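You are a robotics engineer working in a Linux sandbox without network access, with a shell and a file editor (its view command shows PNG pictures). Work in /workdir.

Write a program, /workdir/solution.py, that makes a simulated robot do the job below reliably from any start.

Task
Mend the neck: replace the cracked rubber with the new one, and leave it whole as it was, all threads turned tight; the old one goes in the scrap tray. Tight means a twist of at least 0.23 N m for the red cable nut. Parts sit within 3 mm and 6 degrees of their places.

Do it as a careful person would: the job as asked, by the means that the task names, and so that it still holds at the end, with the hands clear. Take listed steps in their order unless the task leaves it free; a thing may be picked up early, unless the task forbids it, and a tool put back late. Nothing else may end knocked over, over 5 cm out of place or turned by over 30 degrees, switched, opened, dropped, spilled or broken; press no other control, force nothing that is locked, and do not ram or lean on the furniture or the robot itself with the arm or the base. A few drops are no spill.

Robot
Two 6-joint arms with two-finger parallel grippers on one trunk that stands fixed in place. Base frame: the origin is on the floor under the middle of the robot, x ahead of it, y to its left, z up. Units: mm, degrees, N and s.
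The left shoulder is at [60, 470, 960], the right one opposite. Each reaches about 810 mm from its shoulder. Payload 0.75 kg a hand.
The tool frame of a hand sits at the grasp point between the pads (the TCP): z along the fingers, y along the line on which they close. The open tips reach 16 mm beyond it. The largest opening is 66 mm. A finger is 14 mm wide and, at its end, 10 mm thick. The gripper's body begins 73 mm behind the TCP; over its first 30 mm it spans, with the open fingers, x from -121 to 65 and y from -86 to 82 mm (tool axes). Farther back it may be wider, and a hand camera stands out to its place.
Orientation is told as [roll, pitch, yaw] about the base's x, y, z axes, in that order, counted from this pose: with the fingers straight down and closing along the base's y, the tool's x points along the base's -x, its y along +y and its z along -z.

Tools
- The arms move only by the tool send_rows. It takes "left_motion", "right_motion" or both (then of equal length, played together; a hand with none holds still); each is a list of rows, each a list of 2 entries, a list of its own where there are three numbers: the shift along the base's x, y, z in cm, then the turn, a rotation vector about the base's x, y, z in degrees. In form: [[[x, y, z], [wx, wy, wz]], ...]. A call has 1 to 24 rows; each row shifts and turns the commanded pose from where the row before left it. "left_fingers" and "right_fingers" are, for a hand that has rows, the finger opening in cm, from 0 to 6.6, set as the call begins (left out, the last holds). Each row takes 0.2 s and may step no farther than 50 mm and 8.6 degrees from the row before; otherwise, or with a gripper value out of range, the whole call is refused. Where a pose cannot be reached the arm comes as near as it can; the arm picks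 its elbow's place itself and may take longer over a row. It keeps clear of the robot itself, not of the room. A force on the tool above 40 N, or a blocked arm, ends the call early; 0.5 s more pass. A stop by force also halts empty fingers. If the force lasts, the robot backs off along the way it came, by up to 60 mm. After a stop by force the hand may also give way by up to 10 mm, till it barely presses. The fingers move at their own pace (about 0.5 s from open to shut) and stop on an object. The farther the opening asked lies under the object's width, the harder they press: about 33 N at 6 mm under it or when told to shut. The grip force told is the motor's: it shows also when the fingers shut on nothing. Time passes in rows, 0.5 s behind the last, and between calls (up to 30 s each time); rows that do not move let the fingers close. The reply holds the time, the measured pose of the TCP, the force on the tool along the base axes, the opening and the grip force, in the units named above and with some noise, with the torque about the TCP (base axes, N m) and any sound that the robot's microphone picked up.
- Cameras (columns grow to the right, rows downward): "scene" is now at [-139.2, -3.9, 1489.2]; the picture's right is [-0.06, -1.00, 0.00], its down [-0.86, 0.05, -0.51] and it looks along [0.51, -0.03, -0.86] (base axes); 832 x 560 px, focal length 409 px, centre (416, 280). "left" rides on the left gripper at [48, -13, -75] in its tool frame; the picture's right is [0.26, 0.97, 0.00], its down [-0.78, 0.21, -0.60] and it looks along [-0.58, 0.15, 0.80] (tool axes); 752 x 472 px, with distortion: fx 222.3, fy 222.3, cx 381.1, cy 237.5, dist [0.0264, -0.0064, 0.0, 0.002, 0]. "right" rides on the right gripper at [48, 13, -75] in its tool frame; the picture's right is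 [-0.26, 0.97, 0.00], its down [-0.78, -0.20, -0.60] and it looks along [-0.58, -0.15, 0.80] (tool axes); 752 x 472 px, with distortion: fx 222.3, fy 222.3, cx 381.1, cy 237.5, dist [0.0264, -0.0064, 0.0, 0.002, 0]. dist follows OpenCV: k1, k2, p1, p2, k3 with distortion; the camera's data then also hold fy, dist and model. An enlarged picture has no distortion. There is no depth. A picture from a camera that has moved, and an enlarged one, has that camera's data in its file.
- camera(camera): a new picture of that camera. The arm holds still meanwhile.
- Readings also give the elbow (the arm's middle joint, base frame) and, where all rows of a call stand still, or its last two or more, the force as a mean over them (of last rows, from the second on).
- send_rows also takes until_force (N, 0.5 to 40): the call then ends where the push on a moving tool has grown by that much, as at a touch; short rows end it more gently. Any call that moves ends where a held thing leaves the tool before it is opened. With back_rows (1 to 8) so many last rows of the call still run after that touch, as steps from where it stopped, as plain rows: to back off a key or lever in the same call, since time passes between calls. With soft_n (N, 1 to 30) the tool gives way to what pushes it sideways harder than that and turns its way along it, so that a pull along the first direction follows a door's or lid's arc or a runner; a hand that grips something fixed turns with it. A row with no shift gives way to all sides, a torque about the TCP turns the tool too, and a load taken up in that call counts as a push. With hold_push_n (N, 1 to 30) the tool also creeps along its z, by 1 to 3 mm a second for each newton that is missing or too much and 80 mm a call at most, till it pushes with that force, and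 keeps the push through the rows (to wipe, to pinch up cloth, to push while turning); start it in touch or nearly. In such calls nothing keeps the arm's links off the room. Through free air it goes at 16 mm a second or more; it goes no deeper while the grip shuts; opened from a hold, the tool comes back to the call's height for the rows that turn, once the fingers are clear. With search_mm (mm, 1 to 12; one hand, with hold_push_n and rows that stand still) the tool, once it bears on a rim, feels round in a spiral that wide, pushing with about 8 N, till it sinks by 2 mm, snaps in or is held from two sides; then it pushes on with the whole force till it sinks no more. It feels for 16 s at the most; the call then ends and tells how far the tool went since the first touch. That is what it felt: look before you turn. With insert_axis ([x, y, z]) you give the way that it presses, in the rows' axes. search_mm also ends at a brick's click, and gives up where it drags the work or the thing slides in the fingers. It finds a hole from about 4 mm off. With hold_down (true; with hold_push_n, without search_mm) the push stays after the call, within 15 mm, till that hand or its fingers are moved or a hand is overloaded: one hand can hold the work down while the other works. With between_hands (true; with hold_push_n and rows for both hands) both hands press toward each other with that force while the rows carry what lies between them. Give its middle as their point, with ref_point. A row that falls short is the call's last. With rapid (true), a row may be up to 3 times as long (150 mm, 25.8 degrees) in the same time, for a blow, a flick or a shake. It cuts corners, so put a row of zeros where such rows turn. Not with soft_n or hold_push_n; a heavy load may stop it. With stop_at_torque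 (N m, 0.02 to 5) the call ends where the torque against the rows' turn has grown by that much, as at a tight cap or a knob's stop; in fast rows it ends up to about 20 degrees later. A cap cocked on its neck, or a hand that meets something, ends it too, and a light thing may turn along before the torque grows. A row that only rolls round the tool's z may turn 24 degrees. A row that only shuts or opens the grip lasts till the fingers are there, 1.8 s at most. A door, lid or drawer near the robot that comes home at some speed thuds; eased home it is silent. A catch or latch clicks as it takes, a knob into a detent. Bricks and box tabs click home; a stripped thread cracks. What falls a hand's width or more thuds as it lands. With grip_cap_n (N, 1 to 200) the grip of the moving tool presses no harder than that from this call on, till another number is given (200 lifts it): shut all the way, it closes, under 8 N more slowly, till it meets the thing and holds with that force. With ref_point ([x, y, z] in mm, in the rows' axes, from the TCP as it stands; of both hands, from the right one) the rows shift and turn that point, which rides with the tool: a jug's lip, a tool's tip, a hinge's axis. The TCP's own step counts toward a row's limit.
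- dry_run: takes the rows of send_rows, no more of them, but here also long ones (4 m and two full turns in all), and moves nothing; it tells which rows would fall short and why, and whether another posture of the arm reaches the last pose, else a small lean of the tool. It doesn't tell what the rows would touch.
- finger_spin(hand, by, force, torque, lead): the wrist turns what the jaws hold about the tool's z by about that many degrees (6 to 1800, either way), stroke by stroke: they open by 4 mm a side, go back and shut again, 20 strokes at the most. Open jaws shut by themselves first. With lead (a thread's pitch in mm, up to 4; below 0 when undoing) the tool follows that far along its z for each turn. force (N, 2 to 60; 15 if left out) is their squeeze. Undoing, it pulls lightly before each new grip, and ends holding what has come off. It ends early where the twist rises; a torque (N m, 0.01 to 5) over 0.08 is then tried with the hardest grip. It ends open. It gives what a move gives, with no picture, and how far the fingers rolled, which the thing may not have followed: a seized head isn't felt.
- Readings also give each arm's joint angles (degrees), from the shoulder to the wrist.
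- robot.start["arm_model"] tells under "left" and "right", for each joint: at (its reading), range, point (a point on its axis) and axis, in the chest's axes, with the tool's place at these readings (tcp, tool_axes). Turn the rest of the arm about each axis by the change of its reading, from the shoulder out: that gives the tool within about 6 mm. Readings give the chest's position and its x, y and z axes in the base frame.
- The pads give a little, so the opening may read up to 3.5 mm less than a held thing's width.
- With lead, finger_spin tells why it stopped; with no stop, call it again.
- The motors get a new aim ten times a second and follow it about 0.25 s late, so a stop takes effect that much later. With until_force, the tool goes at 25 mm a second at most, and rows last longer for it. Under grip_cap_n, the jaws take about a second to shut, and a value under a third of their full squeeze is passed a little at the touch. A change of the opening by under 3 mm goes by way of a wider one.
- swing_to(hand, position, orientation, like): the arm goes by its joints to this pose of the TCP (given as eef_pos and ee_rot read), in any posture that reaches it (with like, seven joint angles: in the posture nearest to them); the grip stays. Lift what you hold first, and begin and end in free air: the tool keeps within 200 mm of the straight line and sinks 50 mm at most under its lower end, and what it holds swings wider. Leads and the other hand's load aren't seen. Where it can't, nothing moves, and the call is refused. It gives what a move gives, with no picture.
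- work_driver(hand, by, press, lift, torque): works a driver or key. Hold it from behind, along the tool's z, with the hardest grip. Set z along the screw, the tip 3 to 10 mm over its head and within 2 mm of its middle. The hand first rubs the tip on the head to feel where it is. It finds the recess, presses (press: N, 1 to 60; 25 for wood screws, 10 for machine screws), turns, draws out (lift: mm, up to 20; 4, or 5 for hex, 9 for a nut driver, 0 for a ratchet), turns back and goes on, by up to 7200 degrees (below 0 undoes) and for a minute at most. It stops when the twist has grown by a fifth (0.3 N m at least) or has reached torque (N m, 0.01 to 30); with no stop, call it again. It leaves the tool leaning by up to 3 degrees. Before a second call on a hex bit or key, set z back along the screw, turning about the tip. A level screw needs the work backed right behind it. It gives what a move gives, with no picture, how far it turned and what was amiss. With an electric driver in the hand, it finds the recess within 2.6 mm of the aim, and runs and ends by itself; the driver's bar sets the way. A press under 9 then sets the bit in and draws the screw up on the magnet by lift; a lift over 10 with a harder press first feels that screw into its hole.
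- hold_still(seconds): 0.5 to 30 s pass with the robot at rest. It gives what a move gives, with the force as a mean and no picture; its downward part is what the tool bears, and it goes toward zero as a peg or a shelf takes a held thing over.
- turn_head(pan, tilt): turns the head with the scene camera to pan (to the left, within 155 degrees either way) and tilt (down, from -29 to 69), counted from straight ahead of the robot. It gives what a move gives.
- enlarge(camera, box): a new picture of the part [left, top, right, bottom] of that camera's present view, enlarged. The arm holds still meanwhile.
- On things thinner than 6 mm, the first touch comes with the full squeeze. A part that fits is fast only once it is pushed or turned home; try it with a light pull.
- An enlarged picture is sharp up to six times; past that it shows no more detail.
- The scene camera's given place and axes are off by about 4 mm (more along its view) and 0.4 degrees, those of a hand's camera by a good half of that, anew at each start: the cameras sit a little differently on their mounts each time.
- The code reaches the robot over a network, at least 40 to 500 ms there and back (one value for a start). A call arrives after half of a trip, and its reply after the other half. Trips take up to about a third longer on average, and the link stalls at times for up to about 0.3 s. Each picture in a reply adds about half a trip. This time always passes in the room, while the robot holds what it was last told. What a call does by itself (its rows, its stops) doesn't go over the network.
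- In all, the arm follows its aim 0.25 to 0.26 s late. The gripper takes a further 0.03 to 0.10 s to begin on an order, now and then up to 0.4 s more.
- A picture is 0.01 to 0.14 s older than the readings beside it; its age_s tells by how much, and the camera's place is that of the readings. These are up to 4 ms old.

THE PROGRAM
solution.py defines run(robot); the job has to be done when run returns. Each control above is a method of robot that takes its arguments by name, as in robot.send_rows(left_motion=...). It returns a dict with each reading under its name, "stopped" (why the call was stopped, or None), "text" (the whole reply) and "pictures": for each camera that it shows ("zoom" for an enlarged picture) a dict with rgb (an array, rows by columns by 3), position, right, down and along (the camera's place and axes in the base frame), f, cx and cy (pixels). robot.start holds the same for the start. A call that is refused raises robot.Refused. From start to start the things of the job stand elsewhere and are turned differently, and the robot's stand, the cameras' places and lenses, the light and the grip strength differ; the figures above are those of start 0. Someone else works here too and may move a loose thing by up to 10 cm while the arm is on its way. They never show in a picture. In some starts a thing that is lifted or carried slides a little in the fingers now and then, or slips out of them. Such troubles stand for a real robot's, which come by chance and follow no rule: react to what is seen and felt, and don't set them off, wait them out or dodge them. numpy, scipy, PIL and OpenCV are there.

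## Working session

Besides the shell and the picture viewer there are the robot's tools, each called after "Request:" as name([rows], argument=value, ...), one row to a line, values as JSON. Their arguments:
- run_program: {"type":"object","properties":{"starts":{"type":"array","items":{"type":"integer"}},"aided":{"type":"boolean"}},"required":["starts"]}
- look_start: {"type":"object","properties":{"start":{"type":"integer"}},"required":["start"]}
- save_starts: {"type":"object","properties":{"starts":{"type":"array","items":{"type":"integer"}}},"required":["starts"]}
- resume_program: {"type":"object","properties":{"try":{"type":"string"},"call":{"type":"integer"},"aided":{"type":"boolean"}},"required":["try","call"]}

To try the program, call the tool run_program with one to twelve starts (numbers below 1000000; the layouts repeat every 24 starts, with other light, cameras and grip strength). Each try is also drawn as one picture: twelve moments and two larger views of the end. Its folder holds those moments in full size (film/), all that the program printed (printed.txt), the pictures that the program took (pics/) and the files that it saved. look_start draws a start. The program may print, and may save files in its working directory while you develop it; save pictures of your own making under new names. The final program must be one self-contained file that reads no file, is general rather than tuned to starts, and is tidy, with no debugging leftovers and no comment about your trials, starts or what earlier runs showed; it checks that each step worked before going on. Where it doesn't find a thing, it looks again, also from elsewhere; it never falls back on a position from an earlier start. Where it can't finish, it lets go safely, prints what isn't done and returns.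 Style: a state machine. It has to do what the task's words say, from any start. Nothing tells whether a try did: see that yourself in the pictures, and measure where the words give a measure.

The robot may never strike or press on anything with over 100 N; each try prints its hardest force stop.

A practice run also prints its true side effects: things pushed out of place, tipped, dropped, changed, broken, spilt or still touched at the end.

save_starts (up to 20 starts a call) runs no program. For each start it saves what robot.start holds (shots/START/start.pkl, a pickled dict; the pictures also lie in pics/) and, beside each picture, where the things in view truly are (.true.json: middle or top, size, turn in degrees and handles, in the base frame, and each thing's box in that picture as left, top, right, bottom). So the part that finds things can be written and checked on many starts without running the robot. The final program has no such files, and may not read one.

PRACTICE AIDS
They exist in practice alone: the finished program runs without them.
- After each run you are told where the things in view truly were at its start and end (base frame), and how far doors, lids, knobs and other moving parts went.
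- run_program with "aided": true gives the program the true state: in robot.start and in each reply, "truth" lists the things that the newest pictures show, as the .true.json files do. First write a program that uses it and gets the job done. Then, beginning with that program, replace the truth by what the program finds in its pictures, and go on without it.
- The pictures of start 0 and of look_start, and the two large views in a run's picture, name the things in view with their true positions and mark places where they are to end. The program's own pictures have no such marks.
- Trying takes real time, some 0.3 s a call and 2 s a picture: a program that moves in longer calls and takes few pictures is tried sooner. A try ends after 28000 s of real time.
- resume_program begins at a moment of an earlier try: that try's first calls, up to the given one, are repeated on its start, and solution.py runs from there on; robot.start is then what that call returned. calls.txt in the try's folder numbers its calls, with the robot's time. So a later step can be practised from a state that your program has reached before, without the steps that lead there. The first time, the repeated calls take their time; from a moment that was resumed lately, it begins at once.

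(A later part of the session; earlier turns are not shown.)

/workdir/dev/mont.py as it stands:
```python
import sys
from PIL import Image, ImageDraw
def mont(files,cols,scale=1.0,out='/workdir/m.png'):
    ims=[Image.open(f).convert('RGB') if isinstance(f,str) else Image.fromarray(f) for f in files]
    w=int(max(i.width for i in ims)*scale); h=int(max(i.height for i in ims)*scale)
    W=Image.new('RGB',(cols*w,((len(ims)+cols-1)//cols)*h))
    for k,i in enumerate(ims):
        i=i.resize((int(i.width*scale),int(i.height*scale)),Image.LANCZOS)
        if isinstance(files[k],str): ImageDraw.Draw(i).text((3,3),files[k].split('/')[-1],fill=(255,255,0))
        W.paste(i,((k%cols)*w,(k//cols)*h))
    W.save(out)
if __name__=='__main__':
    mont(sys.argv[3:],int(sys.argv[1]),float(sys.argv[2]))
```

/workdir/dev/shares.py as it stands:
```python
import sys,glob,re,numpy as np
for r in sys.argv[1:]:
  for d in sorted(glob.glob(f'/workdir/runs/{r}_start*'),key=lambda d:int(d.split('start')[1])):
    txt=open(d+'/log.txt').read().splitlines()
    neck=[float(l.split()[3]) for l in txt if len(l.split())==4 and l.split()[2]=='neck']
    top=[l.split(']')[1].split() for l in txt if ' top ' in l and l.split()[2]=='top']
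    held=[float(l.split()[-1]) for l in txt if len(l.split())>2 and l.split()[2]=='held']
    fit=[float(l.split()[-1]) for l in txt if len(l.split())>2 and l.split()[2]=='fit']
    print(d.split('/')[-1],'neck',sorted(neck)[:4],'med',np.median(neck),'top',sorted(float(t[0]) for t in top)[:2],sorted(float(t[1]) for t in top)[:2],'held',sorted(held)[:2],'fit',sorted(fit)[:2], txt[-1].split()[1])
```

Request:
run_program(starts=[200,201,202,203,204,205,206,207,208,209,210,211], aided=true)

```text
start 200: the program ran to its end; ended at 857 s after 360 calls; force stops 0; side effects: none; picture: runs/027_start200/film.png
truly, at the start (base frame, mm): neck disc middle [435.0, 123.0, 792.0], turned -90.0 degrees; rubber middle [435.0, 123.0, 805.0], turned -90.0 degrees; neck disc middle [435.0, 123.0, 817.0], turned -90.0 degrees; rubber middle [543.0, 210.0, 748.0], turned 89.0 degrees; neck disc middle [435.0, 123.0, 842.0], turned -90.0 degrees; rubber middle [435.0, 123.0, 855.0], turned -90.0 degrees; blue head plate middle [435.0, 123.0, 869.0], turned -90.0 degrees; cable bushing middle [435.0, 123.0, 882.0], turned -90.0 degrees; red cable nut middle [435.0, 123.0, 897.0], turned -90.0 degrees; cracked rubber middle [435.0, 123.0, 830.0], turned -90.0 degrees; neck scrap top [475.0, -22.0, 744.0], turned -90.0 degrees; scrap tray middle [475.0, -22.0, 752.0], turned -90.0 degrees; load cell middle [469.0, 423.0, 758.0], turned -90.0 degrees; brown mailer right inner wall middle [329.0, 440.0, 741.0], turned to -0.0 degrees (shut 90.0, open 0.0); brown mailer right wall top middle [329.0, 467.0, 741.0], turned to -0.0 degrees (shut 90.0, open 0.0); brown mailer right outer wall middle [329.0, 495.0, 741.0], turned to -0.0 degrees (shut 90.0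, open 0.0)
truly, at the end (base frame, mm): rubber middle [435.0, 123.0, 780.0], turned -90.0 degrees; neck disc middle [435.0, 123.0, 792.0], turned -90.0 degrees; rubber middle [435.0, 123.0, 805.0], turned -90.0 degrees; neck disc middle [435.0, 123.0, 817.0], turned -90.0 degrees; rubber middle [435.0, 123.0, 829.0], turned 89.0 degrees; neck disc middle [436.0, 123.0, 842.0], turned -90.0 degrees; rubber middle [435.0, 123.0, 854.0], turned -94.0 degrees; blue head plate middle [435.0, 123.0, 868.0], turned -93.0 degrees; cable bushing middle [435.0, 124.0, 881.0], turned -90.0 degrees; red cable nut middle [435.0, 123.0, 897.0], turned -102.0 degrees; cracked rubber middle [476.0, -22.0, 752.0], turned -97.0 degrees; neck scrap top [476.0, -23.0, 744.0], turned -90.0 degrees; brown mailer right inner wall middle [329.0, 440.0, 741.0], turned to -0.0 degrees (shut 90.0, open 0.0); brown mailer right front ear middle [262.0, 504.0, 741.0], turned to -0.0 degrees (shut 90.0, open 0.0); brown mailer right wall top middle [329.0, 467.0, 741.0], turned to -0.0 degrees (shut 90.0, open 0.0); brown mailer right outer wall middle [329.0, 495.0, 741.0], turned to -0.0 degrees (shut 90.0, open 0.0)
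truly, parts that move: brown mailer right inner wall turns from 90 (shut) to 0 (open) degrees: -0 at the start, -0 to -0 on the way, -0 at the end; brown mailer right wall top turns from 90 (shut) to 0 (open) degrees: -0 at the start, -0 to -0 on the way, -0 at the end; brown mailer right outer wall turns from 90 (shut) to 0 (open) degrees: -0 at the start, -0 to -0 on the way, -0 at the end; brown mailer right front ear turns from 90 (shut) to 0 (open) degrees: -0 at the start, -0 to -0 on the way, -0 at the end; brown mailer right back ear turns from 90 (shut) to 0 (open) degrees: 0 at the start, 0 to 0 on the way, 0 at the end; brown mailer right lid wing turns from 90 (shut) to 0 (open) degrees: 0 at the start, 0 to 0 on the way, 0 at the end
360 t856 scrap 1.0
360 t856 The neck is mended and the cracked rubber lies in the scrap tray.

start 201: the program ran to its end; ended at 764 s after 393 calls; force stops 0; side effects: none; picture: runs/027_start201/film.png
truly, at the start (base frame, mm): rubber middle [435.0, 23.0, 780.0], turned -90.0 degrees; neck disc middle [435.0, 23.0, 792.0], turned -90.0 degrees; rubber middle [435.0, 23.0, 805.0], turned -90.0 degrees; neck disc middle [435.0, 23.0, 817.0], turned -90.0 degrees; rubber middle [358.0, 126.0, 748.0], turned -35.0 degrees; neck disc middle [435.0, 23.0, 842.0], turned -90.0 degrees; rubber middle [435.0, 23.0, 855.0], turned -90.0 degrees; blue head plate middle [435.0, 23.0, 869.0], turned -90.0 degrees; cable bushing middle [435.0, 23.0, 882.0], turned -90.0 degrees; red cable nut middle [435.0, 23.0, 897.0], turned -90.0 degrees; cracked rubber middle [435.0, 23.0, 830.0], turned -90.0 degrees; neck scrap top [475.0, -122.0, 744.0], turned -90.0 degrees; scrap tray middle [475.0, -122.0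, 752.0], turned -90.0 degrees; brown mailer right inner wall middle [329.0, 340.0, 741.0], turned to -0.0 degrees (shut 90.0, open 0.0); brown mailer right wall top middle [329.0, 367.0, 741.0], turned to -0.0 degrees (shut 90.0, open 0.0); load cell middle [469.0, 323.0, 758.0], turned -90.0 degrees
truly, at the end (base frame, mm): rubber middle [435.0, 23.0, 780.0], turned -90.0 degrees; neck disc middle [435.0, 23.0, 792.0], turned -90.0 degrees; rubber middle [435.0, 23.0, 804.0], turned -90.0 degrees; neck disc middle [435.0, 23.0, 817.0], turned -90.0 degrees; rubber middle [435.0, 23.0, 829.0], turned -36.0 degrees; neck disc middle [436.0, 23.0, 842.0], turned -90.0 degrees; rubber middle [435.0, 23.0, 854.0], turned -90.0 degrees; blue head plate middle [436.0, 23.0, 868.0], turned -90.0 degrees; cable bushing middle [436.0, 23.0, 881.0], turned -90.0 degrees; red cable nut middle [435.0, 23.0, 897.0], turned 63.0 degrees; cracked rubber middle [473.0, -123.0, 752.0], turned -103.0 degrees; neck scrap top [475.0, -122.0, 744.0], turned -90.0 degrees; brown mailer right front ear middle [262.0, 404.0, 741.0], turned to -0.0 degrees (shut 90.0, open 0.0); brown mailer right outer wall middle [329.0, 395.0, 741.0], turned to -0.0 degrees (shut 90.0, open 0.0); brown mailer right wall top middle [329.0, 367.0, 741.0], turned to -0.0 degrees (shut 90.0, open 0.0); brown mailer front wall middle [261.0, 493.0, 741.0], turned to 0.0 degrees (shut 90.0, open 0.0)
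truly, parts that move: brown mailer right inner wall turns from 90 (shut) to 0 (open) degrees: -0 at the start, -0 to -0 on the way, -0 at the end; brown mailer right wall top turns from 90 (shut) to 0 (open) degrees: -0 at the start, -0 to -0 on the way, -0 at the end; brown mailer right front ear turns from 90 (shut) to 0 (open) degrees: -0 at the start, -0 to -0 on the way, -0 at the end; brown mailer right outer wall turns from 90 (shut) to 0 (open) degrees: -0 at the start, -0 to -0 on the way, -0 at the end; brown mailer front wall turns from 90 (shut) to 0 (open) degrees: 0 at the start, 0 to 0 on the way, 0 at the end; brown mailer right back ear turns from 90 (shut) to 0 (open) degrees: 0 at the start, 0 to 0 on the way, 0 at the end; brown mailer right lid wing turns from 90 (shut) to 0 (open) degrees: 0 at the start, 0 to 0 on the way, 0 at the end
393 t763 scrap 1.0
393 t763 The neck is mended and the cracked rubber lies in the scrap tray.

start 202: the program ran to its end; ended at 700 s after 365 calls; force stops 0; side effects: none; picture: runs/027_start202/film.png
truly, at the start (base frame, mm): rubber middle [435.0, 123.0, 780.0], turned -90.0 degrees; neck disc middle [435.0, 123.0, 792.0], turned -90.0 degrees; rubber middle [435.0, 123.0, 805.0], turned -90.0 degrees; neck disc middle [435.0, 123.0, 817.0], turned -90.0 degrees; rubber middle [308.0, 92.0, 748.0], turned -55.0 degrees; neck disc middle [435.0, 123.0, 842.0], turned -90.0 degrees; rubber middle [435.0, 123.0, 855.0], turned -90.0 degrees; blue head plate middle [435.0, 123.0, 869.0], turned -90.0 degrees; cable bushing middle [435.0, 123.0, 882.0], turned -90.0 degrees; red cable nut middle [435.0, 123.0, 897.0], turned -90.0 degrees; cracked rubber middle [435.0, 123.0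, 830.0], turned -90.0 degrees; neck scrap top [475.0, -22.0, 744.0], turned -90.0 degrees; scrap tray middle [475.0, -22.0, 752.0], turned -90.0 degrees; load cell middle [469.0, 423.0, 758.0], turned -90.0 degrees; brown mailer right inner wall middle [329.0, 440.0, 741.0], turned to -0.0 degrees (shut 90.0, open 0.0); leaflet middle [679.0, 126.0, 873.0], turned -90.0 degrees
truly, at the end (base frame, mm): rubber middle [435.0, 123.0, 780.0], turned -90.0 degrees; neck disc middle [435.0, 123.0, 792.0], turned -90.0 degrees; rubber middle [435.0, 123.0, 805.0], turned -90.0 degrees; neck disc middle [435.0, 123.0, 817.0], turned -90.0 degrees; rubber middle [435.0, 123.0, 829.0], turned -86.0 degrees; neck disc middle [436.0, 122.0, 842.0], turned -90.0 degrees; rubber middle [435.0, 122.0, 854.0], turned -90.0 degrees; blue head plate middle [435.0, 122.0, 868.0], turned -90.0 degrees; cable bushing middle [436.0, 122.0, 881.0], turned -75.0 degrees; red cable nut middle [435.0, 123.0, 897.0], turned 61.0 degrees; cracked rubber middle [474.0, -25.0, 752.0], turned -97.0 degrees; neck scrap top [476.0, -23.0, 744.0], turned -90.0 degrees; brown mailer right inner wall middle [329.0, 440.0, 741.0], turned to -0.0 degrees (shut 90.0, open 0.0); brown mailer right wall top middle [329.0, 467.0, 741.0], turned to -0.0 degrees (shut 90.0, open 0.0); brown mailer right front ear middle [262.0, 504.0, 741.0], turned to -0.0 degrees (shut 90.0, open 0.0); brown mailer right outer wall middle [329.0, 495.0, 741.0], turned to -0.0 degrees (shut 90.0, open 0.0)
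truly, parts that move: brown mailer right inner wall turns from 90 (shut) to 0 (open) degrees: -0 at the start, -0 to -0 on the way, -0 at the end; brown mailer right wall top turns from 90 (shut) to 0 (open) degrees: -0 at the start, -0 to -0 on the way, -0 at the end; brown mailer right front ear turns from 90 (shut) to 0 (open) degrees: -0 at the start, -0 to -0 on the way, -0 at the end; brown mailer right outer wall turns from 90 (shut) to 0 (open) degrees: -0 at the start, -0 to -0 on the way, -0 at the end; brown mailer right back ear turns from 90 (shut) to 0 (open) degrees: 0 at the start, 0 to 0 on the way, 0 at the end; brown mailer right lid wing turns from 90 (shut) to 0 (open) degrees: 0 at the start, 0 to 0 on the way, 0 at the end
365 t699 scrap 1.0
365 t699 The neck is mended and the cracked rubber lies in the scrap tray.

start 203: the program ran to its end; ended at 747 s after 363 calls; force stops 0; side effects: none; picture: runs/027_start203/film.png
truly, at the start (base frame, mm): rubber middle [385.0, -27.0, 780.0], turned -90.0 degrees; neck disc middle [385.0, -27.0, 792.0], turned -90.0 degrees; rubber middle [385.0, -27.0, 805.0], turned -90.0 degrees; neck disc middle [385.0, -27.0, 817.0], turned -90.0 degrees; rubber middle [497.0, 41.0, 748.0], turned -30.0 degrees; neck disc middle [385.0, -27.0, 842.0], turned -90.0 degrees; rubber middle [385.0, -27.0, 855.0], turned -90.0 degrees; blue head plate middle [385.0, -27.0, 869.0], turned -90.0 degrees; cable bushing middle [385.0, -27.0, 882.0], turned -90.0 degrees; red cable nut middle [385.0, -27.0, 897.0], turned -90.0 degrees; cracked rubber middle [385.0, -27.0, 830.0], turned -90.0 degrees; neck scrap top [348.0, 118.0, 744.0], turned -70.0 degrees; scrap tray middle [348.0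, 118.0, 752.0], turned -70.0 degrees; load cell middle [419.0, 273.0, 758.0], turned -90.0 degrees; brown mailer right inner wall middle [279.0, 290.0, 741.0], turned to -0.0 degrees (shut 90.0, open 0.0); brown mailer right wall top middle [279.0, 317.0, 741.0], turned to -0.0 degrees (shut 90.0, open 0.0)
truly, at the end (base frame, mm): rubber middle [385.0, -27.0, 780.0], turned -90.0 degrees; neck disc middle [385.0, -27.0, 792.0], turned -90.0 degrees; rubber middle [385.0, -27.0, 805.0], turned -90.0 degrees; neck disc middle [385.0, -27.0, 817.0], turned -90.0 degrees; rubber middle [386.0, -28.0, 829.0], turned -27.0 degrees; neck disc middle [385.0, -28.0, 842.0], turned -90.0 degrees; rubber middle [385.0, -27.0, 854.0], turned -105.0 degrees; blue head plate middle [386.0, -27.0, 868.0], turned -90.0 degrees; cable bushing middle [386.0, -27.0, 881.0], turned -90.0 degrees; red cable nut middle [385.0, -27.0, 897.0], turned 84.0 degrees; cracked rubber middle [348.0, 118.0, 752.0], turned -84.0 degrees; neck scrap top [348.0, 118.0, 744.0], turned -70.0 degrees; brown mailer right front ear middle [212.0, 354.0, 741.0], turned to -0.0 degrees (shut 90.0, open 0.0); brown mailer middle [279.0, 443.0, 741.0], turned -90.0 degrees; brown mailer right outer wall middle [279.0, 345.0, 741.0], turned to -0.0 degrees (shut 90.0, open 0.0); brown mailer front wall middle [211.0, 443.0, 741.0], turned to 0.0 degrees (shut 90.0, open 0.0)
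truly, parts that move: brown mailer right inner wall turns from 90 (shut) to 0 (open) degrees: -0 at the start, -0 to -0 on the way, -0 at the end; brown mailer right wall top turns from 90 (shut) to 0 (open) degrees: -0 at the start, -0 to -0 on the way, -0 at the end; brown mailer right front ear turns from 90 (shut) to 0 (open) degrees: -0 at the start, -0 to -0 on the way, -0 at the end; brown mailer right outer wall turns from 90 (shut) to 0 (open) degrees: -0 at the start, -0 to -0 on the way, -0 at the end; brown mailer front wall turns from 90 (shut) to 0 (open) degrees: 0 at the start, 0 to 0 on the way, 0 at the end; brown mailer right lid wing turns from 90 (shut) to 0 (open) degrees: 0 at the start, 0 to 0 on the way, 0 at the end
363 t746 scrap 1.0
363 t746 The neck is mended and the cracked rubber lies in the scrap tray.

start 204: the program ran to its end; ended at 701 s after 362 calls; force stops 0; side effects: none; picture: runs/027_start204/film.png
truly, at the start (base frame, mm): rubber middle [435.0, 123.0, 780.0], turned -90.0 degrees; neck disc middle [435.0, 123.0, 792.0], turned -90.0 degrees; rubber middle [435.0, 123.0, 805.0], turned -90.0 degrees; neck disc middle [435.0, 123.0, 817.0], turned -90.0 degrees; rubber middle [305.0, 65.0, 748.0], turned 167.0 degrees; neck disc middle [435.0, 123.0, 842.0], turned -90.0 degrees; rubber middle [435.0, 123.0, 855.0], turned -90.0 degrees; blue head plate middle [435.0, 123.0, 869.0], turned -90.0 degrees; cable bushing middle [435.0, 123.0, 882.0], turned -90.0 degrees; red cable nut middle [435.0, 123.0, 897.0], turned -90.0 degrees; cracked rubber middle [435.0, 123.0, 830.0], turned -90.0 degrees; neck scrap top [475.0, -22.0, 744.0], turned -90.0 degrees; scrap tray middle [475.0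, -22.0, 752.0], turned -90.0 degrees; load cell middle [469.0, 423.0, 758.0], turned -90.0 degrees; brown mailer right inner wall middle [329.0, 440.0, 741.0], turned to -0.0 degrees (shut 90.0, open 0.0); brown mailer right wall top middle [329.0, 467.0, 741.0], turned to -0.0 degrees (shut 90.0, open 0.0)
truly, at the end (base frame, mm): rubber middle [435.0, 123.0, 780.0], turned -90.0 degrees; neck disc middle [435.0, 123.0, 792.0], turned -90.0 degrees; rubber middle [435.0, 123.0, 805.0], turned -90.0 degrees; neck disc middle [435.0, 123.0, 817.0], turned -90.0 degrees; rubber middle [435.0, 123.0, 829.0], turned -147.0 degrees; neck disc middle [435.0, 123.0, 842.0], turned -90.0 degrees; rubber middle [436.0, 123.0, 854.0], turned -91.0 degrees; blue head plate middle [436.0, 123.0, 868.0], turned -105.0 degrees; cable bushing middle [435.0, 123.0, 881.0], turned -90.0 degrees; red cable nut middle [435.0, 123.0, 897.0], turned -108.0 degrees; cracked rubber middle [477.0, -24.0, 752.0], turned -96.0 degrees; neck scrap top [475.0, -23.0, 744.0], turned -90.0 degrees; brown mailer right inner wall middle [329.0, 440.0, 741.0], turned to -0.0 degrees (shut 90.0, open 0.0); brown mailer right front ear middle [262.0, 504.0, 741.0], turned to -0.0 degrees (shut 90.0, open 0.0); brown mailer right wall top middle [329.0, 467.0, 741.0], turned to -0.0 degrees (shut 90.0, open 0.0); brown mailer right outer wall middle [329.0, 495.0, 741.0], turned to -0.0 degrees (shut 90.0, open 0.0)
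truly, parts that move: brown mailer right inner wall turns from 90 (shut) to 0 (open) degrees: -0 at the start, -0 to -0 on the way, -0 at the end; brown mailer right wall top turns from 90 (shut) to 0 (open) degrees: -0 at the start, -0 to -0 on the way, -0 at the end; brown mailer right front ear turns from 90 (shut) to 0 (open) degrees: -0 at the start, -0 to -0 on the way, -0 at the end; brown mailer right outer wall turns from 90 (shut) to 0 (open) degrees: -0 at the start, -0 to -0 on the way, -0 at the end; brown mailer right back ear turns from 90 (shut) to 0 (open) degrees: 0 at the start, 0 to 0 on the way, 0 at the end; brown mailer right lid wing turns from 90 (shut) to 0 (open) degrees: 0 at the start, 0 to 0 on the way, 0 at the end
362 t701 scrap 1.0
362 t701 The neck is mended and the cracked rubber lies in the scrap tray.

start 205: the program ran to its end; ended at 768 s after 368 calls; force stops 0; side effects: none; picture: runs/027_start205/film.png
truly, at the start (base frame, mm): rubber middle [435.0, 23.0, 780.0], turned -90.0 degrees; neck disc middle [435.0, 23.0, 792.0], turned -90.0 degrees; rubber middle [435.0, 23.0, 805.0], turned -90.0 degrees; neck disc middle [435.0, 23.0, 817.0], turned -90.0 degrees; rubber middle [581.0, -46.0, 748.0], turned 122.0 degrees; neck disc middle [435.0, 23.0, 842.0], turned -90.0 degrees; rubber middle [435.0, 23.0, 855.0], turned -90.0 degrees; blue head plate middle [435.0, 23.0, 869.0], turned -90.0 degrees; cable bushing middle [435.0, 23.0, 882.0], turned -90.0 degrees; red cable nut middle [435.0, 23.0, 897.0], turned -90.0 degrees; cracked rubber middle [435.0, 23.0, 830.0], turned -90.0 degrees; neck scrap top [376.0, 150.0, 744.0], turned -5.0 degrees; scrap tray middle [376.0, 150.0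, 752.0], turned -5.0 degrees; brown mailer right inner wall middle [329.0, 340.0, 741.0], turned to -0.0 degrees (shut 90.0, open 0.0); load cell middle [469.0, 323.0, 758.0], turned -90.0 degrees; brown mailer right wall top middle [329.0, 367.0, 741.0], turned to -0.0 degrees (shut 90.0, open 0.0)
truly, at the end (base frame, mm): rubber middle [435.0, 23.0, 780.0], turned -90.0 degrees; neck disc middle [435.0, 23.0, 792.0], turned -90.0 degrees; rubber middle [435.0, 23.0, 805.0], turned -90.0 degrees; neck disc middle [435.0, 23.0, 817.0], turned -90.0 degrees; rubber middle [435.0, 23.0, 829.0], turned 136.0 degrees; neck disc middle [436.0, 23.0, 842.0], turned -90.0 degrees; rubber middle [435.0, 24.0, 854.0], turned -90.0 degrees; blue head plate middle [435.0, 24.0, 868.0], turned -90.0 degrees; cable bushing middle [435.0, 24.0, 881.0], turned -90.0 degrees; red cable nut middle [435.0, 23.0, 897.0], turned 86.0 degrees; cracked rubber middle [376.0, 151.0, 752.0], turned -85.0 degrees; neck scrap top [376.0, 150.0, 744.0], turned -4.0 degrees; brown mailer right front ear middle [262.0, 405.0, 741.0], turned to -0.0 degrees (shut 90.0, open 0.0); brown mailer right outer wall middle [329.0, 395.0, 741.0], turned to -0.0 degrees (shut 90.0, open 0.0); brown mailer right wall top middle [329.0, 367.0, 741.0], turned to -0.0 degrees (shut 90.0, open 0.0); brown mailer front wall middle [260.0, 493.0, 741.0], turned to 0.0 degrees (shut 90.0, open 0.0)
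truly, parts that move: brown mailer right inner wall turns from 90 (shut) to 0 (open) degrees: -0 at the start, -0 to -0 on the way, -0 at the end; brown mailer right wall top turns from 90 (shut) to 0 (open) degrees: -0 at the start, -0 to -0 on the way, -0 at the end; brown mailer right front ear turns from 90 (shut) to 0 (open) degrees: -0 at the start, -0 to -0 on the way, -0 at the end; brown mailer right outer wall turns from 90 (shut) to 0 (open) degrees: -0 at the start, -0 to -0 on the way, -0 at the end; brown mailer right lid wing turns from 90 (shut) to 0 (open) degrees: 0 at the start, 0 to 0 on the way, 0 at the end; brown mailer front wall turns from 90 (shut) to 0 (open) degrees: 0 at the start, 0 to 0 on the way, 0 at the end
368 t768 scrap 1.0
368 t768 The neck is mended and the cracked rubber lies in the scrap tray.

start 206: the program ran to its end; ended at 803 s after 385 calls; force stops 0; side effects: none; picture: runs/027_start206/film.png
truly, at the start (base frame, mm): rubber middle [435.0, -27.0, 780.0], turned -90.0 degrees; neck disc middle [435.0, -27.0, 792.0], turned -90.0 degrees; rubber middle [435.0, -27.0, 805.0], turned -90.0 degrees; neck disc middle [435.0, -27.0, 817.0], turned -90.0 degrees; rubber middle [376.0, 134.0, 748.0], turned 47.0 degrees; neck disc middle [435.0, -27.0, 842.0], turned -90.0 degrees; rubber middle [435.0, -27.0, 855.0], turned -90.0 degrees; blue head plate middle [435.0, -27.0, 869.0], turned -90.0 degrees; cable bushing middle [435.0, -27.0, 882.0], turned -90.0 degrees; red cable nut middle [435.0, -27.0, 897.0], turned -90.0 degrees; cracked rubber middle [435.0, -27.0, 830.0], turned -90.0 degrees; neck scrap top [475.0, -172.0, 744.0], turned -90.0 degrees; scrap tray middle [475.0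, -172.0, 752.0], turned -90.0 degrees; brown mailer right inner wall middle [329.0, 290.0, 741.0], turned to -0.0 degrees (shut 90.0, open 0.0); brown mailer right wall top middle [329.0, 317.0, 741.0], turned to -0.0 degrees (shut 90.0, open 0.0); load cell middle [469.0, 273.0, 758.0], turned -90.0 degrees
truly, at the end (base frame, mm): rubber middle [435.0, -27.0, 780.0], turned -90.0 degrees; neck disc middle [435.0, -27.0, 792.0], turned -90.0 degrees; rubber middle [435.0, -27.0, 804.0], turned -90.0 degrees; neck disc middle [435.0, -27.0, 817.0], turned -90.0 degrees; rubber middle [435.0, -27.0, 829.0], turned 41.0 degrees; neck disc middle [435.0, -28.0, 842.0], turned -90.0 degrees; rubber middle [435.0, -27.0, 854.0], turned -168.0 degrees; blue head plate middle [435.0, -27.0, 868.0], turned -90.0 degrees; cable bushing middle [435.0, -28.0, 881.0], turned -48.0 degrees; red cable nut middle [435.0, -27.0, 897.0], turned 34.0 degrees; cracked rubber middle [474.0, -174.0, 752.0], turned -104.0 degrees; neck scrap top [475.0, -172.0, 744.0], turned -90.0 degrees; brown mailer front wall middle [261.0, 443.0, 741.0], turned to 0.0 degrees (shut 90.0, open 0.0); brown mailer right front ear middle [262.0, 354.0, 741.0], turned to -0.0 degrees (shut 90.0, open 0.0); brown mailer middle [329.0, 443.0, 741.0], turned -90.0 degrees; brown mailer right outer wall middle [329.0, 345.0, 741.0], turned to -0.0 degrees (shut 90.0, open 0.0)
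truly, parts that move: brown mailer right inner wall turns from 90 (shut) to 0 (open) degrees: -0 at the start, -0 to -0 on the way, -0 at the end; brown mailer right wall top turns from 90 (shut) to 0 (open) degrees: -0 at the start, -0 to -0 on the way, -0 at the end; brown mailer front wall turns from 90 (shut) to 0 (open) degrees: 0 at the start, 0 to 0 on the way, 0 at the end; brown mailer right front ear turns from 90 (shut) to 0 (open) degrees: -0 at the start, -0 to -0 on the way, -0 at the end; brown mailer right outer wall turns from 90 (shut) to 0 (open) degrees: -0 at the start, -0 to -0 on the way, -0 at the end
385 t802 scrap 1.0
385 t802 The neck is mended and the cracked rubber lies in the scrap tray.

start 207: the program ran to its end; ended at 849 s after 365 calls; force stops 0; side effects: none; picture: runs/027_start207/film.png
truly, at the start (base frame, mm): rubber middle [435.0, 123.0, 780.0], turned -90.0 degrees; neck disc middle [435.0, 123.0, 792.0], turned -90.0 degrees; rubber middle [435.0, 123.0, 805.0], turned -90.0 degrees; neck disc middle [435.0, 123.0, 817.0], turned -90.0 degrees; rubber middle [480.0, 316.0, 748.0], turned 95.0 degrees; neck disc middle [435.0, 123.0, 842.0], turned -90.0 degrees; rubber middle [435.0, 123.0, 855.0], turned -90.0 degrees; blue head plate middle [435.0, 123.0, 869.0], turned -90.0 degrees; cable bushing middle [435.0, 123.0, 882.0], turned -90.0 degrees; red cable nut middle [435.0, 123.0, 897.0], turned -90.0 degrees; cracked rubber middle [435.0, 123.0, 830.0], turned -90.0 degrees; neck scrap top [475.0, -22.0, 744.0], turned -90.0 degrees; load cell middle [469.0, 423.0, 758.0], turned -90.0 degrees; brown mailer right inner wall middle [329.0, 440.0, 741.0], turned to -0.0 degrees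 (shut 90.0, open 0.0); scrap tray middle [475.0, -22.0, 752.0], turned -90.0 degrees; brown mailer right wall top middle [329.0, 467.0, 741.0], turned to -0.0 degrees (shut 90.0, open 0.0)
truly, at the end (base frame, mm): rubber middle [435.0, 123.0, 780.0], turned -90.0 degrees; neck disc middle [435.0, 123.0, 792.0], turned -90.0 degrees; rubber middle [435.0, 123.0, 805.0], turned -90.0 degrees; neck disc middle [435.0, 123.0, 817.0], turned -90.0 degrees; rubber middle [434.0, 123.0, 829.0], turned 69.0 degrees; neck disc middle [436.0, 123.0, 842.0], turned -89.0 degrees; rubber middle [435.0, 123.0, 854.0], turned -90.0 degrees; blue head plate middle [435.0, 123.0, 868.0], turned -91.0 degrees; cable bushing middle [435.0, 123.0, 881.0], turned -90.0 degrees; red cable nut middle [435.0, 123.0, 897.0], turned 69.0 degrees; cracked rubber middle [475.0, -21.0, 752.0], turned -97.0 degrees; neck scrap top [475.0, -23.0, 744.0], turned -90.0 degrees; brown mailer right inner wall middle [329.0, 440.0, 741.0], turned to -0.0 degrees (shut 90.0, open 0.0); brown mailer right wall top middle [329.0, 467.0, 741.0], turned to -0.0 degrees (shut 90.0, open 0.0); brown mailer right front ear middle [262.0, 505.0, 741.0], turned to -0.0 degrees (shut 90.0, open 0.0); brown mailer right outer wall middle [329.0, 495.0, 741.0], turned to -0.0 degrees (shut 90.0, open 0.0)
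truly, parts that move: brown mailer right inner wall turns from 90 (shut) to 0 (open) degrees: -0 at the start, -0 to -0 on the way, -0 at the end; brown mailer right wall top turns from 90 (shut) to 0 (open) degrees: -0 at the start, -0 to -0 on the way, -0 at the end; brown mailer right front ear turns from 90 (shut) to 0 (open) degrees: -0 at the start, -0 to -0 on the way, -0 at the end; brown mailer right outer wall turns from 90 (shut) to 0 (open) degrees: -0 at the start, -0 to -0 on the way, -0 at the end; brown mailer right back ear turns from 90 (shut) to 0 (open) degrees: 0 at the start, 0 to 0 on the way, 0 at the end; brown mailer right lid wing turns from 90 (shut) to 0 (open) degrees: 0 at the start, 0 to 0 on the way, 0 at the end
365 t848 scrap 1.0
365 t848 The neck is mended and the cracked rubber lies in the scrap tray.

start 208: the program ran to its end; ended at 714 s after 369 calls; force stops 0; side effects: none; picture: runs/027_start208/film.png
truly, at the start (base frame, mm): rubber middle [385.0, -27.0, 780.0], turned -90.0 degrees; neck disc middle [385.0, -27.0, 792.0], turned -90.0 degrees; rubber middle [385.0, -27.0, 805.0], turned -90.0 degrees; neck disc middle [385.0, -27.0, 817.0], turned -90.0 degrees; rubber middle [372.0, 121.0, 748.0], turned 137.0 degrees; neck disc middle [385.0, -27.0, 842.0], turned -90.0 degrees; rubber middle [385.0, -27.0, 855.0], turned -90.0 degrees; blue head plate middle [385.0, -27.0, 869.0], turned -90.0 degrees; cable bushing middle [385.0, -27.0, 882.0], turned -90.0 degrees; red cable nut middle [385.0, -27.0, 897.0], turned -90.0 degrees; cracked rubber middle [385.0, -27.0, 830.0], turned -90.0 degrees; neck scrap top [425.0, -172.0, 744.0], turned -90.0 degrees; scrap tray middle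 [425.0, -172.0, 752.0], turned -90.0 degrees; brown mailer right inner wall middle [279.0, 290.0, 741.0], turned to -0.0 degrees (shut 90.0, open 0.0); load cell middle [419.0, 273.0, 758.0], turned -90.0 degrees; brown mailer right wall top middle [279.0, 317.0, 741.0], turned to -0.0 degrees (shut 90.0, open 0.0)
truly, at the end (base frame, mm): rubber middle [385.0, -27.0, 780.0], turned -90.0 degrees; neck disc middle [385.0, -27.0, 792.0], turned -90.0 degrees; rubber middle [385.0, -27.0, 805.0], turned -90.0 degrees; neck disc middle [385.0, -27.0, 817.0], turned -90.0 degrees; rubber middle [385.0, -27.0, 829.0], turned 150.0 degrees; neck disc middle [385.0, -27.0, 842.0], turned -90.0 degrees; rubber middle [385.0, -28.0, 854.0], turned -60.0 degrees; blue head plate middle [385.0, -27.0, 868.0], turned -175.0 degrees; cable bushing middle [386.0, -27.0, 881.0], turned -90.0 degrees; red cable nut middle [385.0, -27.0, 897.0], turned 24.0 degrees; cracked rubber middle [425.0, -171.0, 752.0], turned -104.0 degrees; neck scrap top [425.0, -172.0, 744.0], turned -90.0 degrees; brown mailer right front ear middle [212.0, 355.0, 741.0], turned to -0.0 degrees (shut 90.0, open 0.0); brown mailer right outer wall middle [279.0, 345.0, 741.0], turned to -0.0 degrees (shut 90.0, open 0.0); brown mailer middle [279.0, 443.0, 741.0], turned -90.0 degrees; brown mailer front wall middle [210.0, 443.0, 741.0], turned to 0.0 degrees (shut 90.0, open 0.0)
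truly, parts that move: brown mailer right inner wall turns from 90 (shut) to 0 (open) degrees: -0 at the start, -0 to -0 on the way, -0 at the end; brown mailer right wall top turns from 90 (shut) to 0 (open) degrees: -0 at the start, -0 to -0 on the way, -0 at the end; brown mailer right front ear turns from 90 (shut) to 0 (open) degrees: -0 at the start, -0 to -0 on the way, -0 at the end; brown mailer right outer wall turns from 90 (shut) to 0 (open) degrees: -0 at the start, -0 to -0 on the way, -0 at the end; brown mailer front wall turns from 90 (shut) to 0 (open) degrees: 0 at the start, 0 to 0 on the way, 0 at the end; brown mailer right lid wing turns from 90 (shut) to 0 (open) degrees: 0 at the start, 0 to 0 on the way, 0 at the end; brown mailer right back ear turns from 90 (shut) to 0 (open) degrees: 0 at the start, 0 to 0 on the way, 0 at the end
369 t714 scrap 1.0
369 t714 The neck is mended and the cracked rubber lies in the scrap tray.

start 209: the program ran to its end; ended at 805 s after 403 calls; force stops 0; side effects: none; picture: runs/027_start209/film.png
truly, at the start (base frame, mm): rubber middle [385.0, -127.0, 780.0], turned -90.0 degrees; neck disc middle [385.0, -127.0, 792.0], turned -90.0 degrees; rubber middle [385.0, -127.0, 805.0], turned -90.0 degrees; neck disc middle [385.0, -127.0, 817.0], turned -90.0 degrees; rubber middle [495.0, -92.0, 748.0], turned 129.0 degrees; neck disc middle [385.0, -127.0, 842.0], turned -90.0 degrees; rubber middle [385.0, -127.0, 855.0], turned -90.0 degrees; blue head plate middle [385.0, -127.0, 869.0], turned -90.0 degrees; cable bushing middle [385.0, -127.0, 882.0], turned -90.0 degrees; red cable nut middle [385.0, -127.0, 897.0], turned -90.0 degrees; cracked rubber middle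 [385.0, -127.0, 830.0], turned -90.0 degrees; neck scrap top [425.0, -272.0, 744.0], turned -90.0 degrees; load cell middle [419.0, 173.0, 758.0], turned -90.0 degrees; brown mailer right inner wall middle [279.0, 190.0, 741.0], turned to -0.0 degrees (shut 90.0, open 0.0); brown mailer right wall top middle [279.0, 217.0, 741.0], turned to -0.0 degrees (shut 90.0, open 0.0); brown mailer right outer wall middle [279.0, 245.0, 741.0], turned to -0.0 degrees (shut 90.0, open 0.0)
truly, at the end (base frame, mm): rubber middle [385.0, -127.0, 780.0], turned -90.0 degrees; neck disc middle [385.0, -127.0, 792.0], turned -90.0 degrees; rubber middle [385.0, -127.0, 804.0], turned -90.0 degrees; neck disc middle [385.0, -127.0, 817.0], turned -90.0 degrees; rubber middle [385.0, -127.0, 829.0], turned 44.0 degrees; neck disc middle [385.0, -127.0, 842.0], turned 175.0 degrees; rubber middle [385.0, -127.0, 854.0], turned -94.0 degrees; blue head plate middle [385.0, -127.0, 868.0], turned -92.0 degrees; cable bushing middle [386.0, -127.0, 881.0], turned -91.0 degrees; red cable nut middle [385.0, -127.0, 897.0], turned -88.0 degrees; cracked rubber middle [424.0, -272.0, 752.0], turned -107.0 degrees; neck scrap top [425.0, -272.0, 744.0], turned -90.0 degrees; brown mailer middle [279.0, 343.0, 741.0], turned -90.0 degrees; brown mailer left outer wall middle [279.0, 441.0, 741.0], turned to -0.0 degrees (shut 90.0, open 0.0); brown mailer left front ear middle [212.0, 431.0, 741.0], turned to -0.0 degrees (shut 90.0, open 0.0); brown mailer front wall middle [211.0, 343.0, 741.0], turned to 0.0 degrees (shut 90.0, open 0.0)
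truly, parts that move: brown mailer right inner wall turns from 90 (shut) to 0 (open) degrees: -0 at the start, -0 to -0 on the way, -0 at the end; brown mailer right wall top turns from 90 (shut) to 0 (open) degrees: -0 at the start, -0 to -0 on the way, -0 at the end; brown mailer right outer wall turns from 90 (shut) to 0 (open) degrees: -0 at the start, -0 to -0 on the way, -0 at the end; brown mailer left front ear turns from 90 (shut) to 0 (open) degrees: -0 at the start, -0 to -0 on the way, -0 at the end; brown mailer left outer wall turns from 90 (shut) to 0 (open) degrees: -0 at the start, -0 to -0 on the way, -0 at the end; brown mailer front wall turns from 90 (shut) to 0 (open) degrees: 0 at the start, 0 to 0 on the way, 0 at the end; brown mailer right back ear turns from 90 (shut) to 0 (open) degrees: 0 at the start, 0 to 0 on the way, 0 at the end; brown mailer right lid wing turns from 90 (shut) to 0 (open) degrees: 0 at the start, 0 to 0 on the way, 0 at the end
403 t805 scrap 1.0
403 t805 The neck is mended and the cracked rubber lies in the scrap tray.

start 210: the program ran to its end; ended at 700 s after 368 calls; force stops 0; side effects: none; picture: runs/027_start210/film.png
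truly, at the start (base frame, mm): rubber middle [435.0, 73.0, 780.0], turned -90.0 degrees; neck disc middle [435.0, 73.0, 792.0], turned -90.0 degrees; rubber middle [435.0, 73.0, 805.0], turned -90.0 degrees; neck disc middle [435.0, 73.0, 817.0], turned -90.0 degrees; rubber middle [309.0, 167.0, 748.0], turned -131.0 degrees; neck disc middle [435.0, 73.0, 842.0], turned -90.0 degrees; rubber middle [435.0, 73.0, 855.0], turned -90.0 degrees; blue head plate middle [435.0, 73.0, 869.0], turned -90.0 degrees; cable bushing middle [435.0, 73.0, 882.0], turned -90.0 degrees; red cable nut middle [435.0, 73.0, 897.0], turned -90.0 degrees; cracked rubber middle [435.0, 73.0, 830.0], turned -90.0 degrees; neck scrap top [475.0, -72.0, 744.0], turned -90.0 degrees; scrap tray middle [475.0, -72.0, 752.0], turned -90.0 degrees; brown mailer right inner wall middle [329.0, 390.0, 741.0], turned to -0.0 degrees (shut 90.0, open 0.0); load cell middle [469.0, 373.0, 758.0], turned -90.0 degrees; brown mailer right wall top middle [329.0, 417.0, 741.0], turned to -0.0 degrees (shut 90.0, open 0.0)
truly, at the end (base frame, mm): rubber middle [435.0, 73.0, 780.0], turned -90.0 degrees; neck disc middle [435.0, 73.0, 792.0], turned -90.0 degrees; rubber middle [435.0, 73.0, 804.0], turned -90.0 degrees; neck disc middle [435.0, 73.0, 817.0], turned -90.0 degrees; rubber middle [435.0, 73.0, 829.0], turned -143.0 degrees; neck disc middle [436.0, 73.0, 842.0], turned -106.0 degrees; rubber middle [435.0, 73.0, 854.0], turned -89.0 degrees; blue head plate middle [435.0, 73.0, 868.0], turned -90.0 degrees; cable bushing middle [436.0, 73.0, 881.0], turned -90.0 degrees; red cable nut middle [435.0, 73.0, 897.0], turned -121.0 degrees; cracked rubber middle [476.0, -71.0, 752.0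], turned -96.0 degrees; neck scrap top [475.0, -72.0, 744.0], turned -90.0 degrees; brown mailer right front ear middle [262.0, 455.0, 741.0], turned to -0.0 degrees (shut 90.0, open 0.0); brown mailer right inner wall middle [329.0, 390.0, 741.0], turned to -0.0 degrees (shut 90.0, open 0.0); brown mailer right wall top middle [329.0, 417.0, 741.0], turned to -0.0 degrees (shut 90.0, open 0.0); brown mailer right outer wall middle [329.0, 445.0, 741.0], turned to -0.0 degrees (shut 90.0, open 0.0)
truly, parts that move: brown mailer right inner wall turns from 90 (shut) to 0 (open) degrees: -0 at the start, -0 to -0 on the way, -0 at the end; brown mailer right wall top turns from 90 (shut) to 0 (open) degrees: -0 at the start, -0 to -0 on the way, -0 at the end; brown mailer right front ear turns from 90 (shut) to 0 (open) degrees: -0 at the start, -0 to -0 on the way, -0 at the end; brown mailer right outer wall turns from 90 (shut) to 0 (open) degrees: -0 at the start, -0 to -0 on the way, -0 at the end; brown mailer right back ear turns from 90 (shut) to 0 (open) degrees: 0 at the start, 0 to 0 on the way, 0 at the end; brown mailer right lid wing turns from 90 (shut) to 0 (open) degrees: 0 at the start, 0 to 0 on the way, 0 at the end
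368 t700 scrap 1.0
368 t700 The neck is mended and the cracked rubber lies in the scrap tray.

start 211: the program ran to its end; ended at 751 s after 360 calls; force stops 0; side effects: none; picture: runs/027_start211/film.png
truly, at the start (base frame, mm): rubber middle [435.0, 123.0, 780.0], turned -90.0 degrees; neck disc middle [435.0, 123.0, 792.0], turned -90.0 degrees; rubber middle [435.0, 123.0, 805.0], turned -90.0 degrees; neck disc middle [435.0, 123.0, 817.0], turned -90.0 degrees; rubber middle [302.0, 131.0, 748.0], turned 128.0 degrees; neck disc middle [435.0, 123.0, 842.0], turned -90.0 degrees; rubber middle [435.0, 123.0, 855.0], turned -90.0 degrees; blue head plate middle [435.0, 123.0, 869.0], turned -90.0 degrees; cable bushing middle [435.0, 123.0, 882.0], turned -90.0 degrees; red cable nut middle [435.0, 123.0, 897.0], turned -90.0 degrees; cracked rubber middle [435.0, 123.0, 830.0], turned -90.0 degrees; neck scrap top [475.0, -22.0, 744.0], turned -90.0 degrees; scrap tray middle [475.0, -22.0, 752.0], turned -90.0 degrees
truly, at the end (base frame, mm): rubber middle [435.0, 123.0, 780.0], turned -90.0 degrees; neck disc middle [435.0, 123.0, 792.0], turned -90.0 degrees; rubber middle [435.0, 123.0, 804.0], turned -90.0 degrees; neck disc middle [435.0, 123.0, 817.0], turned -90.0 degrees; rubber middle [435.0, 122.0, 829.0], turned -130.0 degrees; neck disc middle [435.0, 122.0, 842.0], turned -90.0 degrees; rubber middle [435.0, 122.0, 854.0], turned -90.0 degrees; blue head plate middle [435.0, 122.0, 868.0], turned -90.0 degrees; cable bushing middle [435.0, 122.0, 881.0], turned -75.0 degrees; red cable nut middle [435.0, 123.0, 897.0], turned -93.0 degrees; cracked rubber middle [473.0, -21.0, 752.0], turned -98.0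 degrees; neck scrap top [475.0, -23.0, 744.0], turned -90.0 degrees; brown mailer right inner wall middle [329.0, 440.0, 741.0], turned to -0.0 degrees (shut 90.0, open 0.0); brown mailer right wall top middle [329.0, 467.0, 741.0], turned to -0.0 degrees (shut 90.0, open 0.0); brown mailer right front ear middle [262.0, 504.0, 741.0], turned to -0.0 degrees (shut 90.0, open 0.0); brown mailer right outer wall middle [329.0, 495.0, 741.0], turned to -0.0 degrees (shut 90.0, open 0.0)
truly, parts that move: brown mailer right inner wall turns from 90 (shut) to 0 (open) degrees: -0 at the start, -0 to -0 on the way, -0 at the end; brown mailer right wall top turns from 90 (shut) to 0 (open) degrees: -0 at the start, -0 to -0 on the way, -0 at the end; brown mailer right front ear turns from 90 (shut) to 0 (open) degrees: -0 at the start, -0 to -0 on the way, -0 at the end; brown mailer right outer wall turns from 90 (shut) to 0 (open) degrees: -0 at the start, -0 to -0 on the way, -0 at the end; brown mailer right back ear turns from 90 (shut) to 0 (open) degrees: 0 at the start, 0 to 0 on the way, 0 at the end; brown mailer right lid wing turns from 90 (shut) to 0 (open) degrees: 0 at the start, 0 to 0 on the way, 0 at the end
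360 t750 scrap 1.0
360 t750 The neck is mended and the cracked rubber lies in the scrap tray.
```

```bash
cd /workdir && python3 dev/summ.py 027 2>&1 | cut -c1-170; python3 dev/shares.py 027; grep -h "survey \[" runs/027_start*/log.txt | sed 's/  */ /g' | cut -d']' -f2 | tr '\n' ';'
```

```text
027_start200 -99.17 -0.18 True | -7.95 -0.02 True
027_start201 -125.18 -0.15 True | -12.76 -0.08 True
027_start202 -117.28 -0.2 True | -6.96 -0.07 True
027_start203 -101.99 -0.23 True | -7.9 -0.03 True
027_start204 -125.8 -0.14 True | -13.89 -0.13 True
027_start205 -103.84 -0.19 True | -10.32 -0.1 True
027_start206 -120.0 -0.19 True | -7.18 -0.03 True
027_start207 -125.18 -0.17 True | -15.37 -0.08 True
027_start208 -137.9 -0.22 True | -21.23 -0.08 True
027_start209 -131.43 -0.21 True | -17.3 -0.2 True
     130 t244 Setback in lay_down: stopped in row 14 (right hand): the held thing left the tool [ 22. 148. 771.]  head plate 
027_start210 -114.71 -0.16 True | -21.6 -0.03 True
027_start211 -137.02 -0.18 True | -18.15 -0.25 True
027_start200 neck [0.73, 0.73, 0.85, 0.87] med 0.93 top [0.88, 0.88] [0.92, 0.92] held [2.16, 2.22] fit [0.92, 0.97] t856
027_start201 neck [0.69, 0.71, 0.73, 0.77] med 0.915 top [0.79, 0.79] [0.89, 0.92] held [1.87, 1.96] fit [0.63, 0.88] t763
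027_start202 neck [0.73, 0.74, 0.75, 0.86] med 0.925 top [0.88, 0.94] [0.92, 0.92] held [1.93, 2.14] fit [0.89, 0.91] t699
027_start203 neck [0.62, 0.63, 0.65, 0.72] med 0.81 top [0.9, 0.91] [0.86, 0.86] held [2.12, 2.14] fit [0.87, 0.95] t746
027_start204 neck [0.71, 0.72, 0.87, 0.88] med 0.92 top [0.92, 0.93] [0.92, 0.92] held [2.17, 2.25] fit [0.87, 0.89] t701
027_start205 neck [0.63, 0.63, 0.65, 0.71] med 0.77 top [0.73, 0.93] [0.92, 0.92] held [2.02, 2.23] fit [0.71, 0.91] t768
027_start206 neck [0.59, 0.6, 0.67, 0.69] med 0.805 top [0.87, 0.91] [0.89, 0.92] held [1.95, 2.12] fit [0.0, 0.74] t802
027_start207 neck [0.74, 0.74, 0.77, 0.84] med 0.92 top [0.9, 0.95] [0.92, 0.92] held [1.9, 2.13] fit [0.0, 0.91] t848
027_start208 neck [0.6, 0.61, 0.72, 0.8] med 0.855 top [0.84, 0.95] [0.89, 0.92] held [2.02, 2.1] fit [0.0, 0.88] t714
027_start209 neck [0.59, 0.72, 0.74, 0.79] med 0.9 top [0.0, 0.86] [0.0, 0.89] held [1.79, 2.01] fit [0.9, 0.91] t805
027_start210 neck [0.72, 0.73, 0.78, 0.8] med 0.92 top [0.86, 0.87] [0.92, 0.92] held [2.05, 2.12] fit [0.94, 0.95] t700
027_start211 neck [0.72, 0.73, 0.74, 0.82] med 0.895 top [0.89, 0.93] [0.92, 0.92] held [1.93, 2.07] fit [0.85, 0.89] t750
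 -0.17 0.85 1.0; 0.3 0.88 1.0; 0.21 0.86 1.0; -0.09 0.85 1.0; -0.11 0.85 1.0; -0.1 0.83 1.0; -0.47 0.88 1.0; 0.1 0.86 1.0; 0.53 0.86 1.0; 0.33 0.87 1.0; -0.51 0.84 1.0; -0.27 0.88 1.0;
```

```bash
cd /workdir && for s in 205 206 209; do grep -E " neck 0\.[56]" runs/027_start$s/log.txt | tr '\n' ';'; echo; done; f(){ ls runs/027_start$1/fit_$(printf %04d $(grep -E " neck 0\.[0-9]+$" runs/027_start$1/log.txt | sort -k4 -n | sed -n ${2}p | cut -d' ' -f1))_*.jpg | head -1; }; python3 dev/mont.py 2 0.8 $(f 205 1) $(f 205 6) $(f 206 1) $(f 209 1)
```

```text
174 t363 neck 0.65;285 t613 neck 0.63;289 t618 neck 0.63;
236 t503 neck 0.67;278 t592 neck 0.69;289 t625 neck 0.69;297 t640 neck 0.59;301 t644 neck 0.6;
137 t254 neck 0.59;
```

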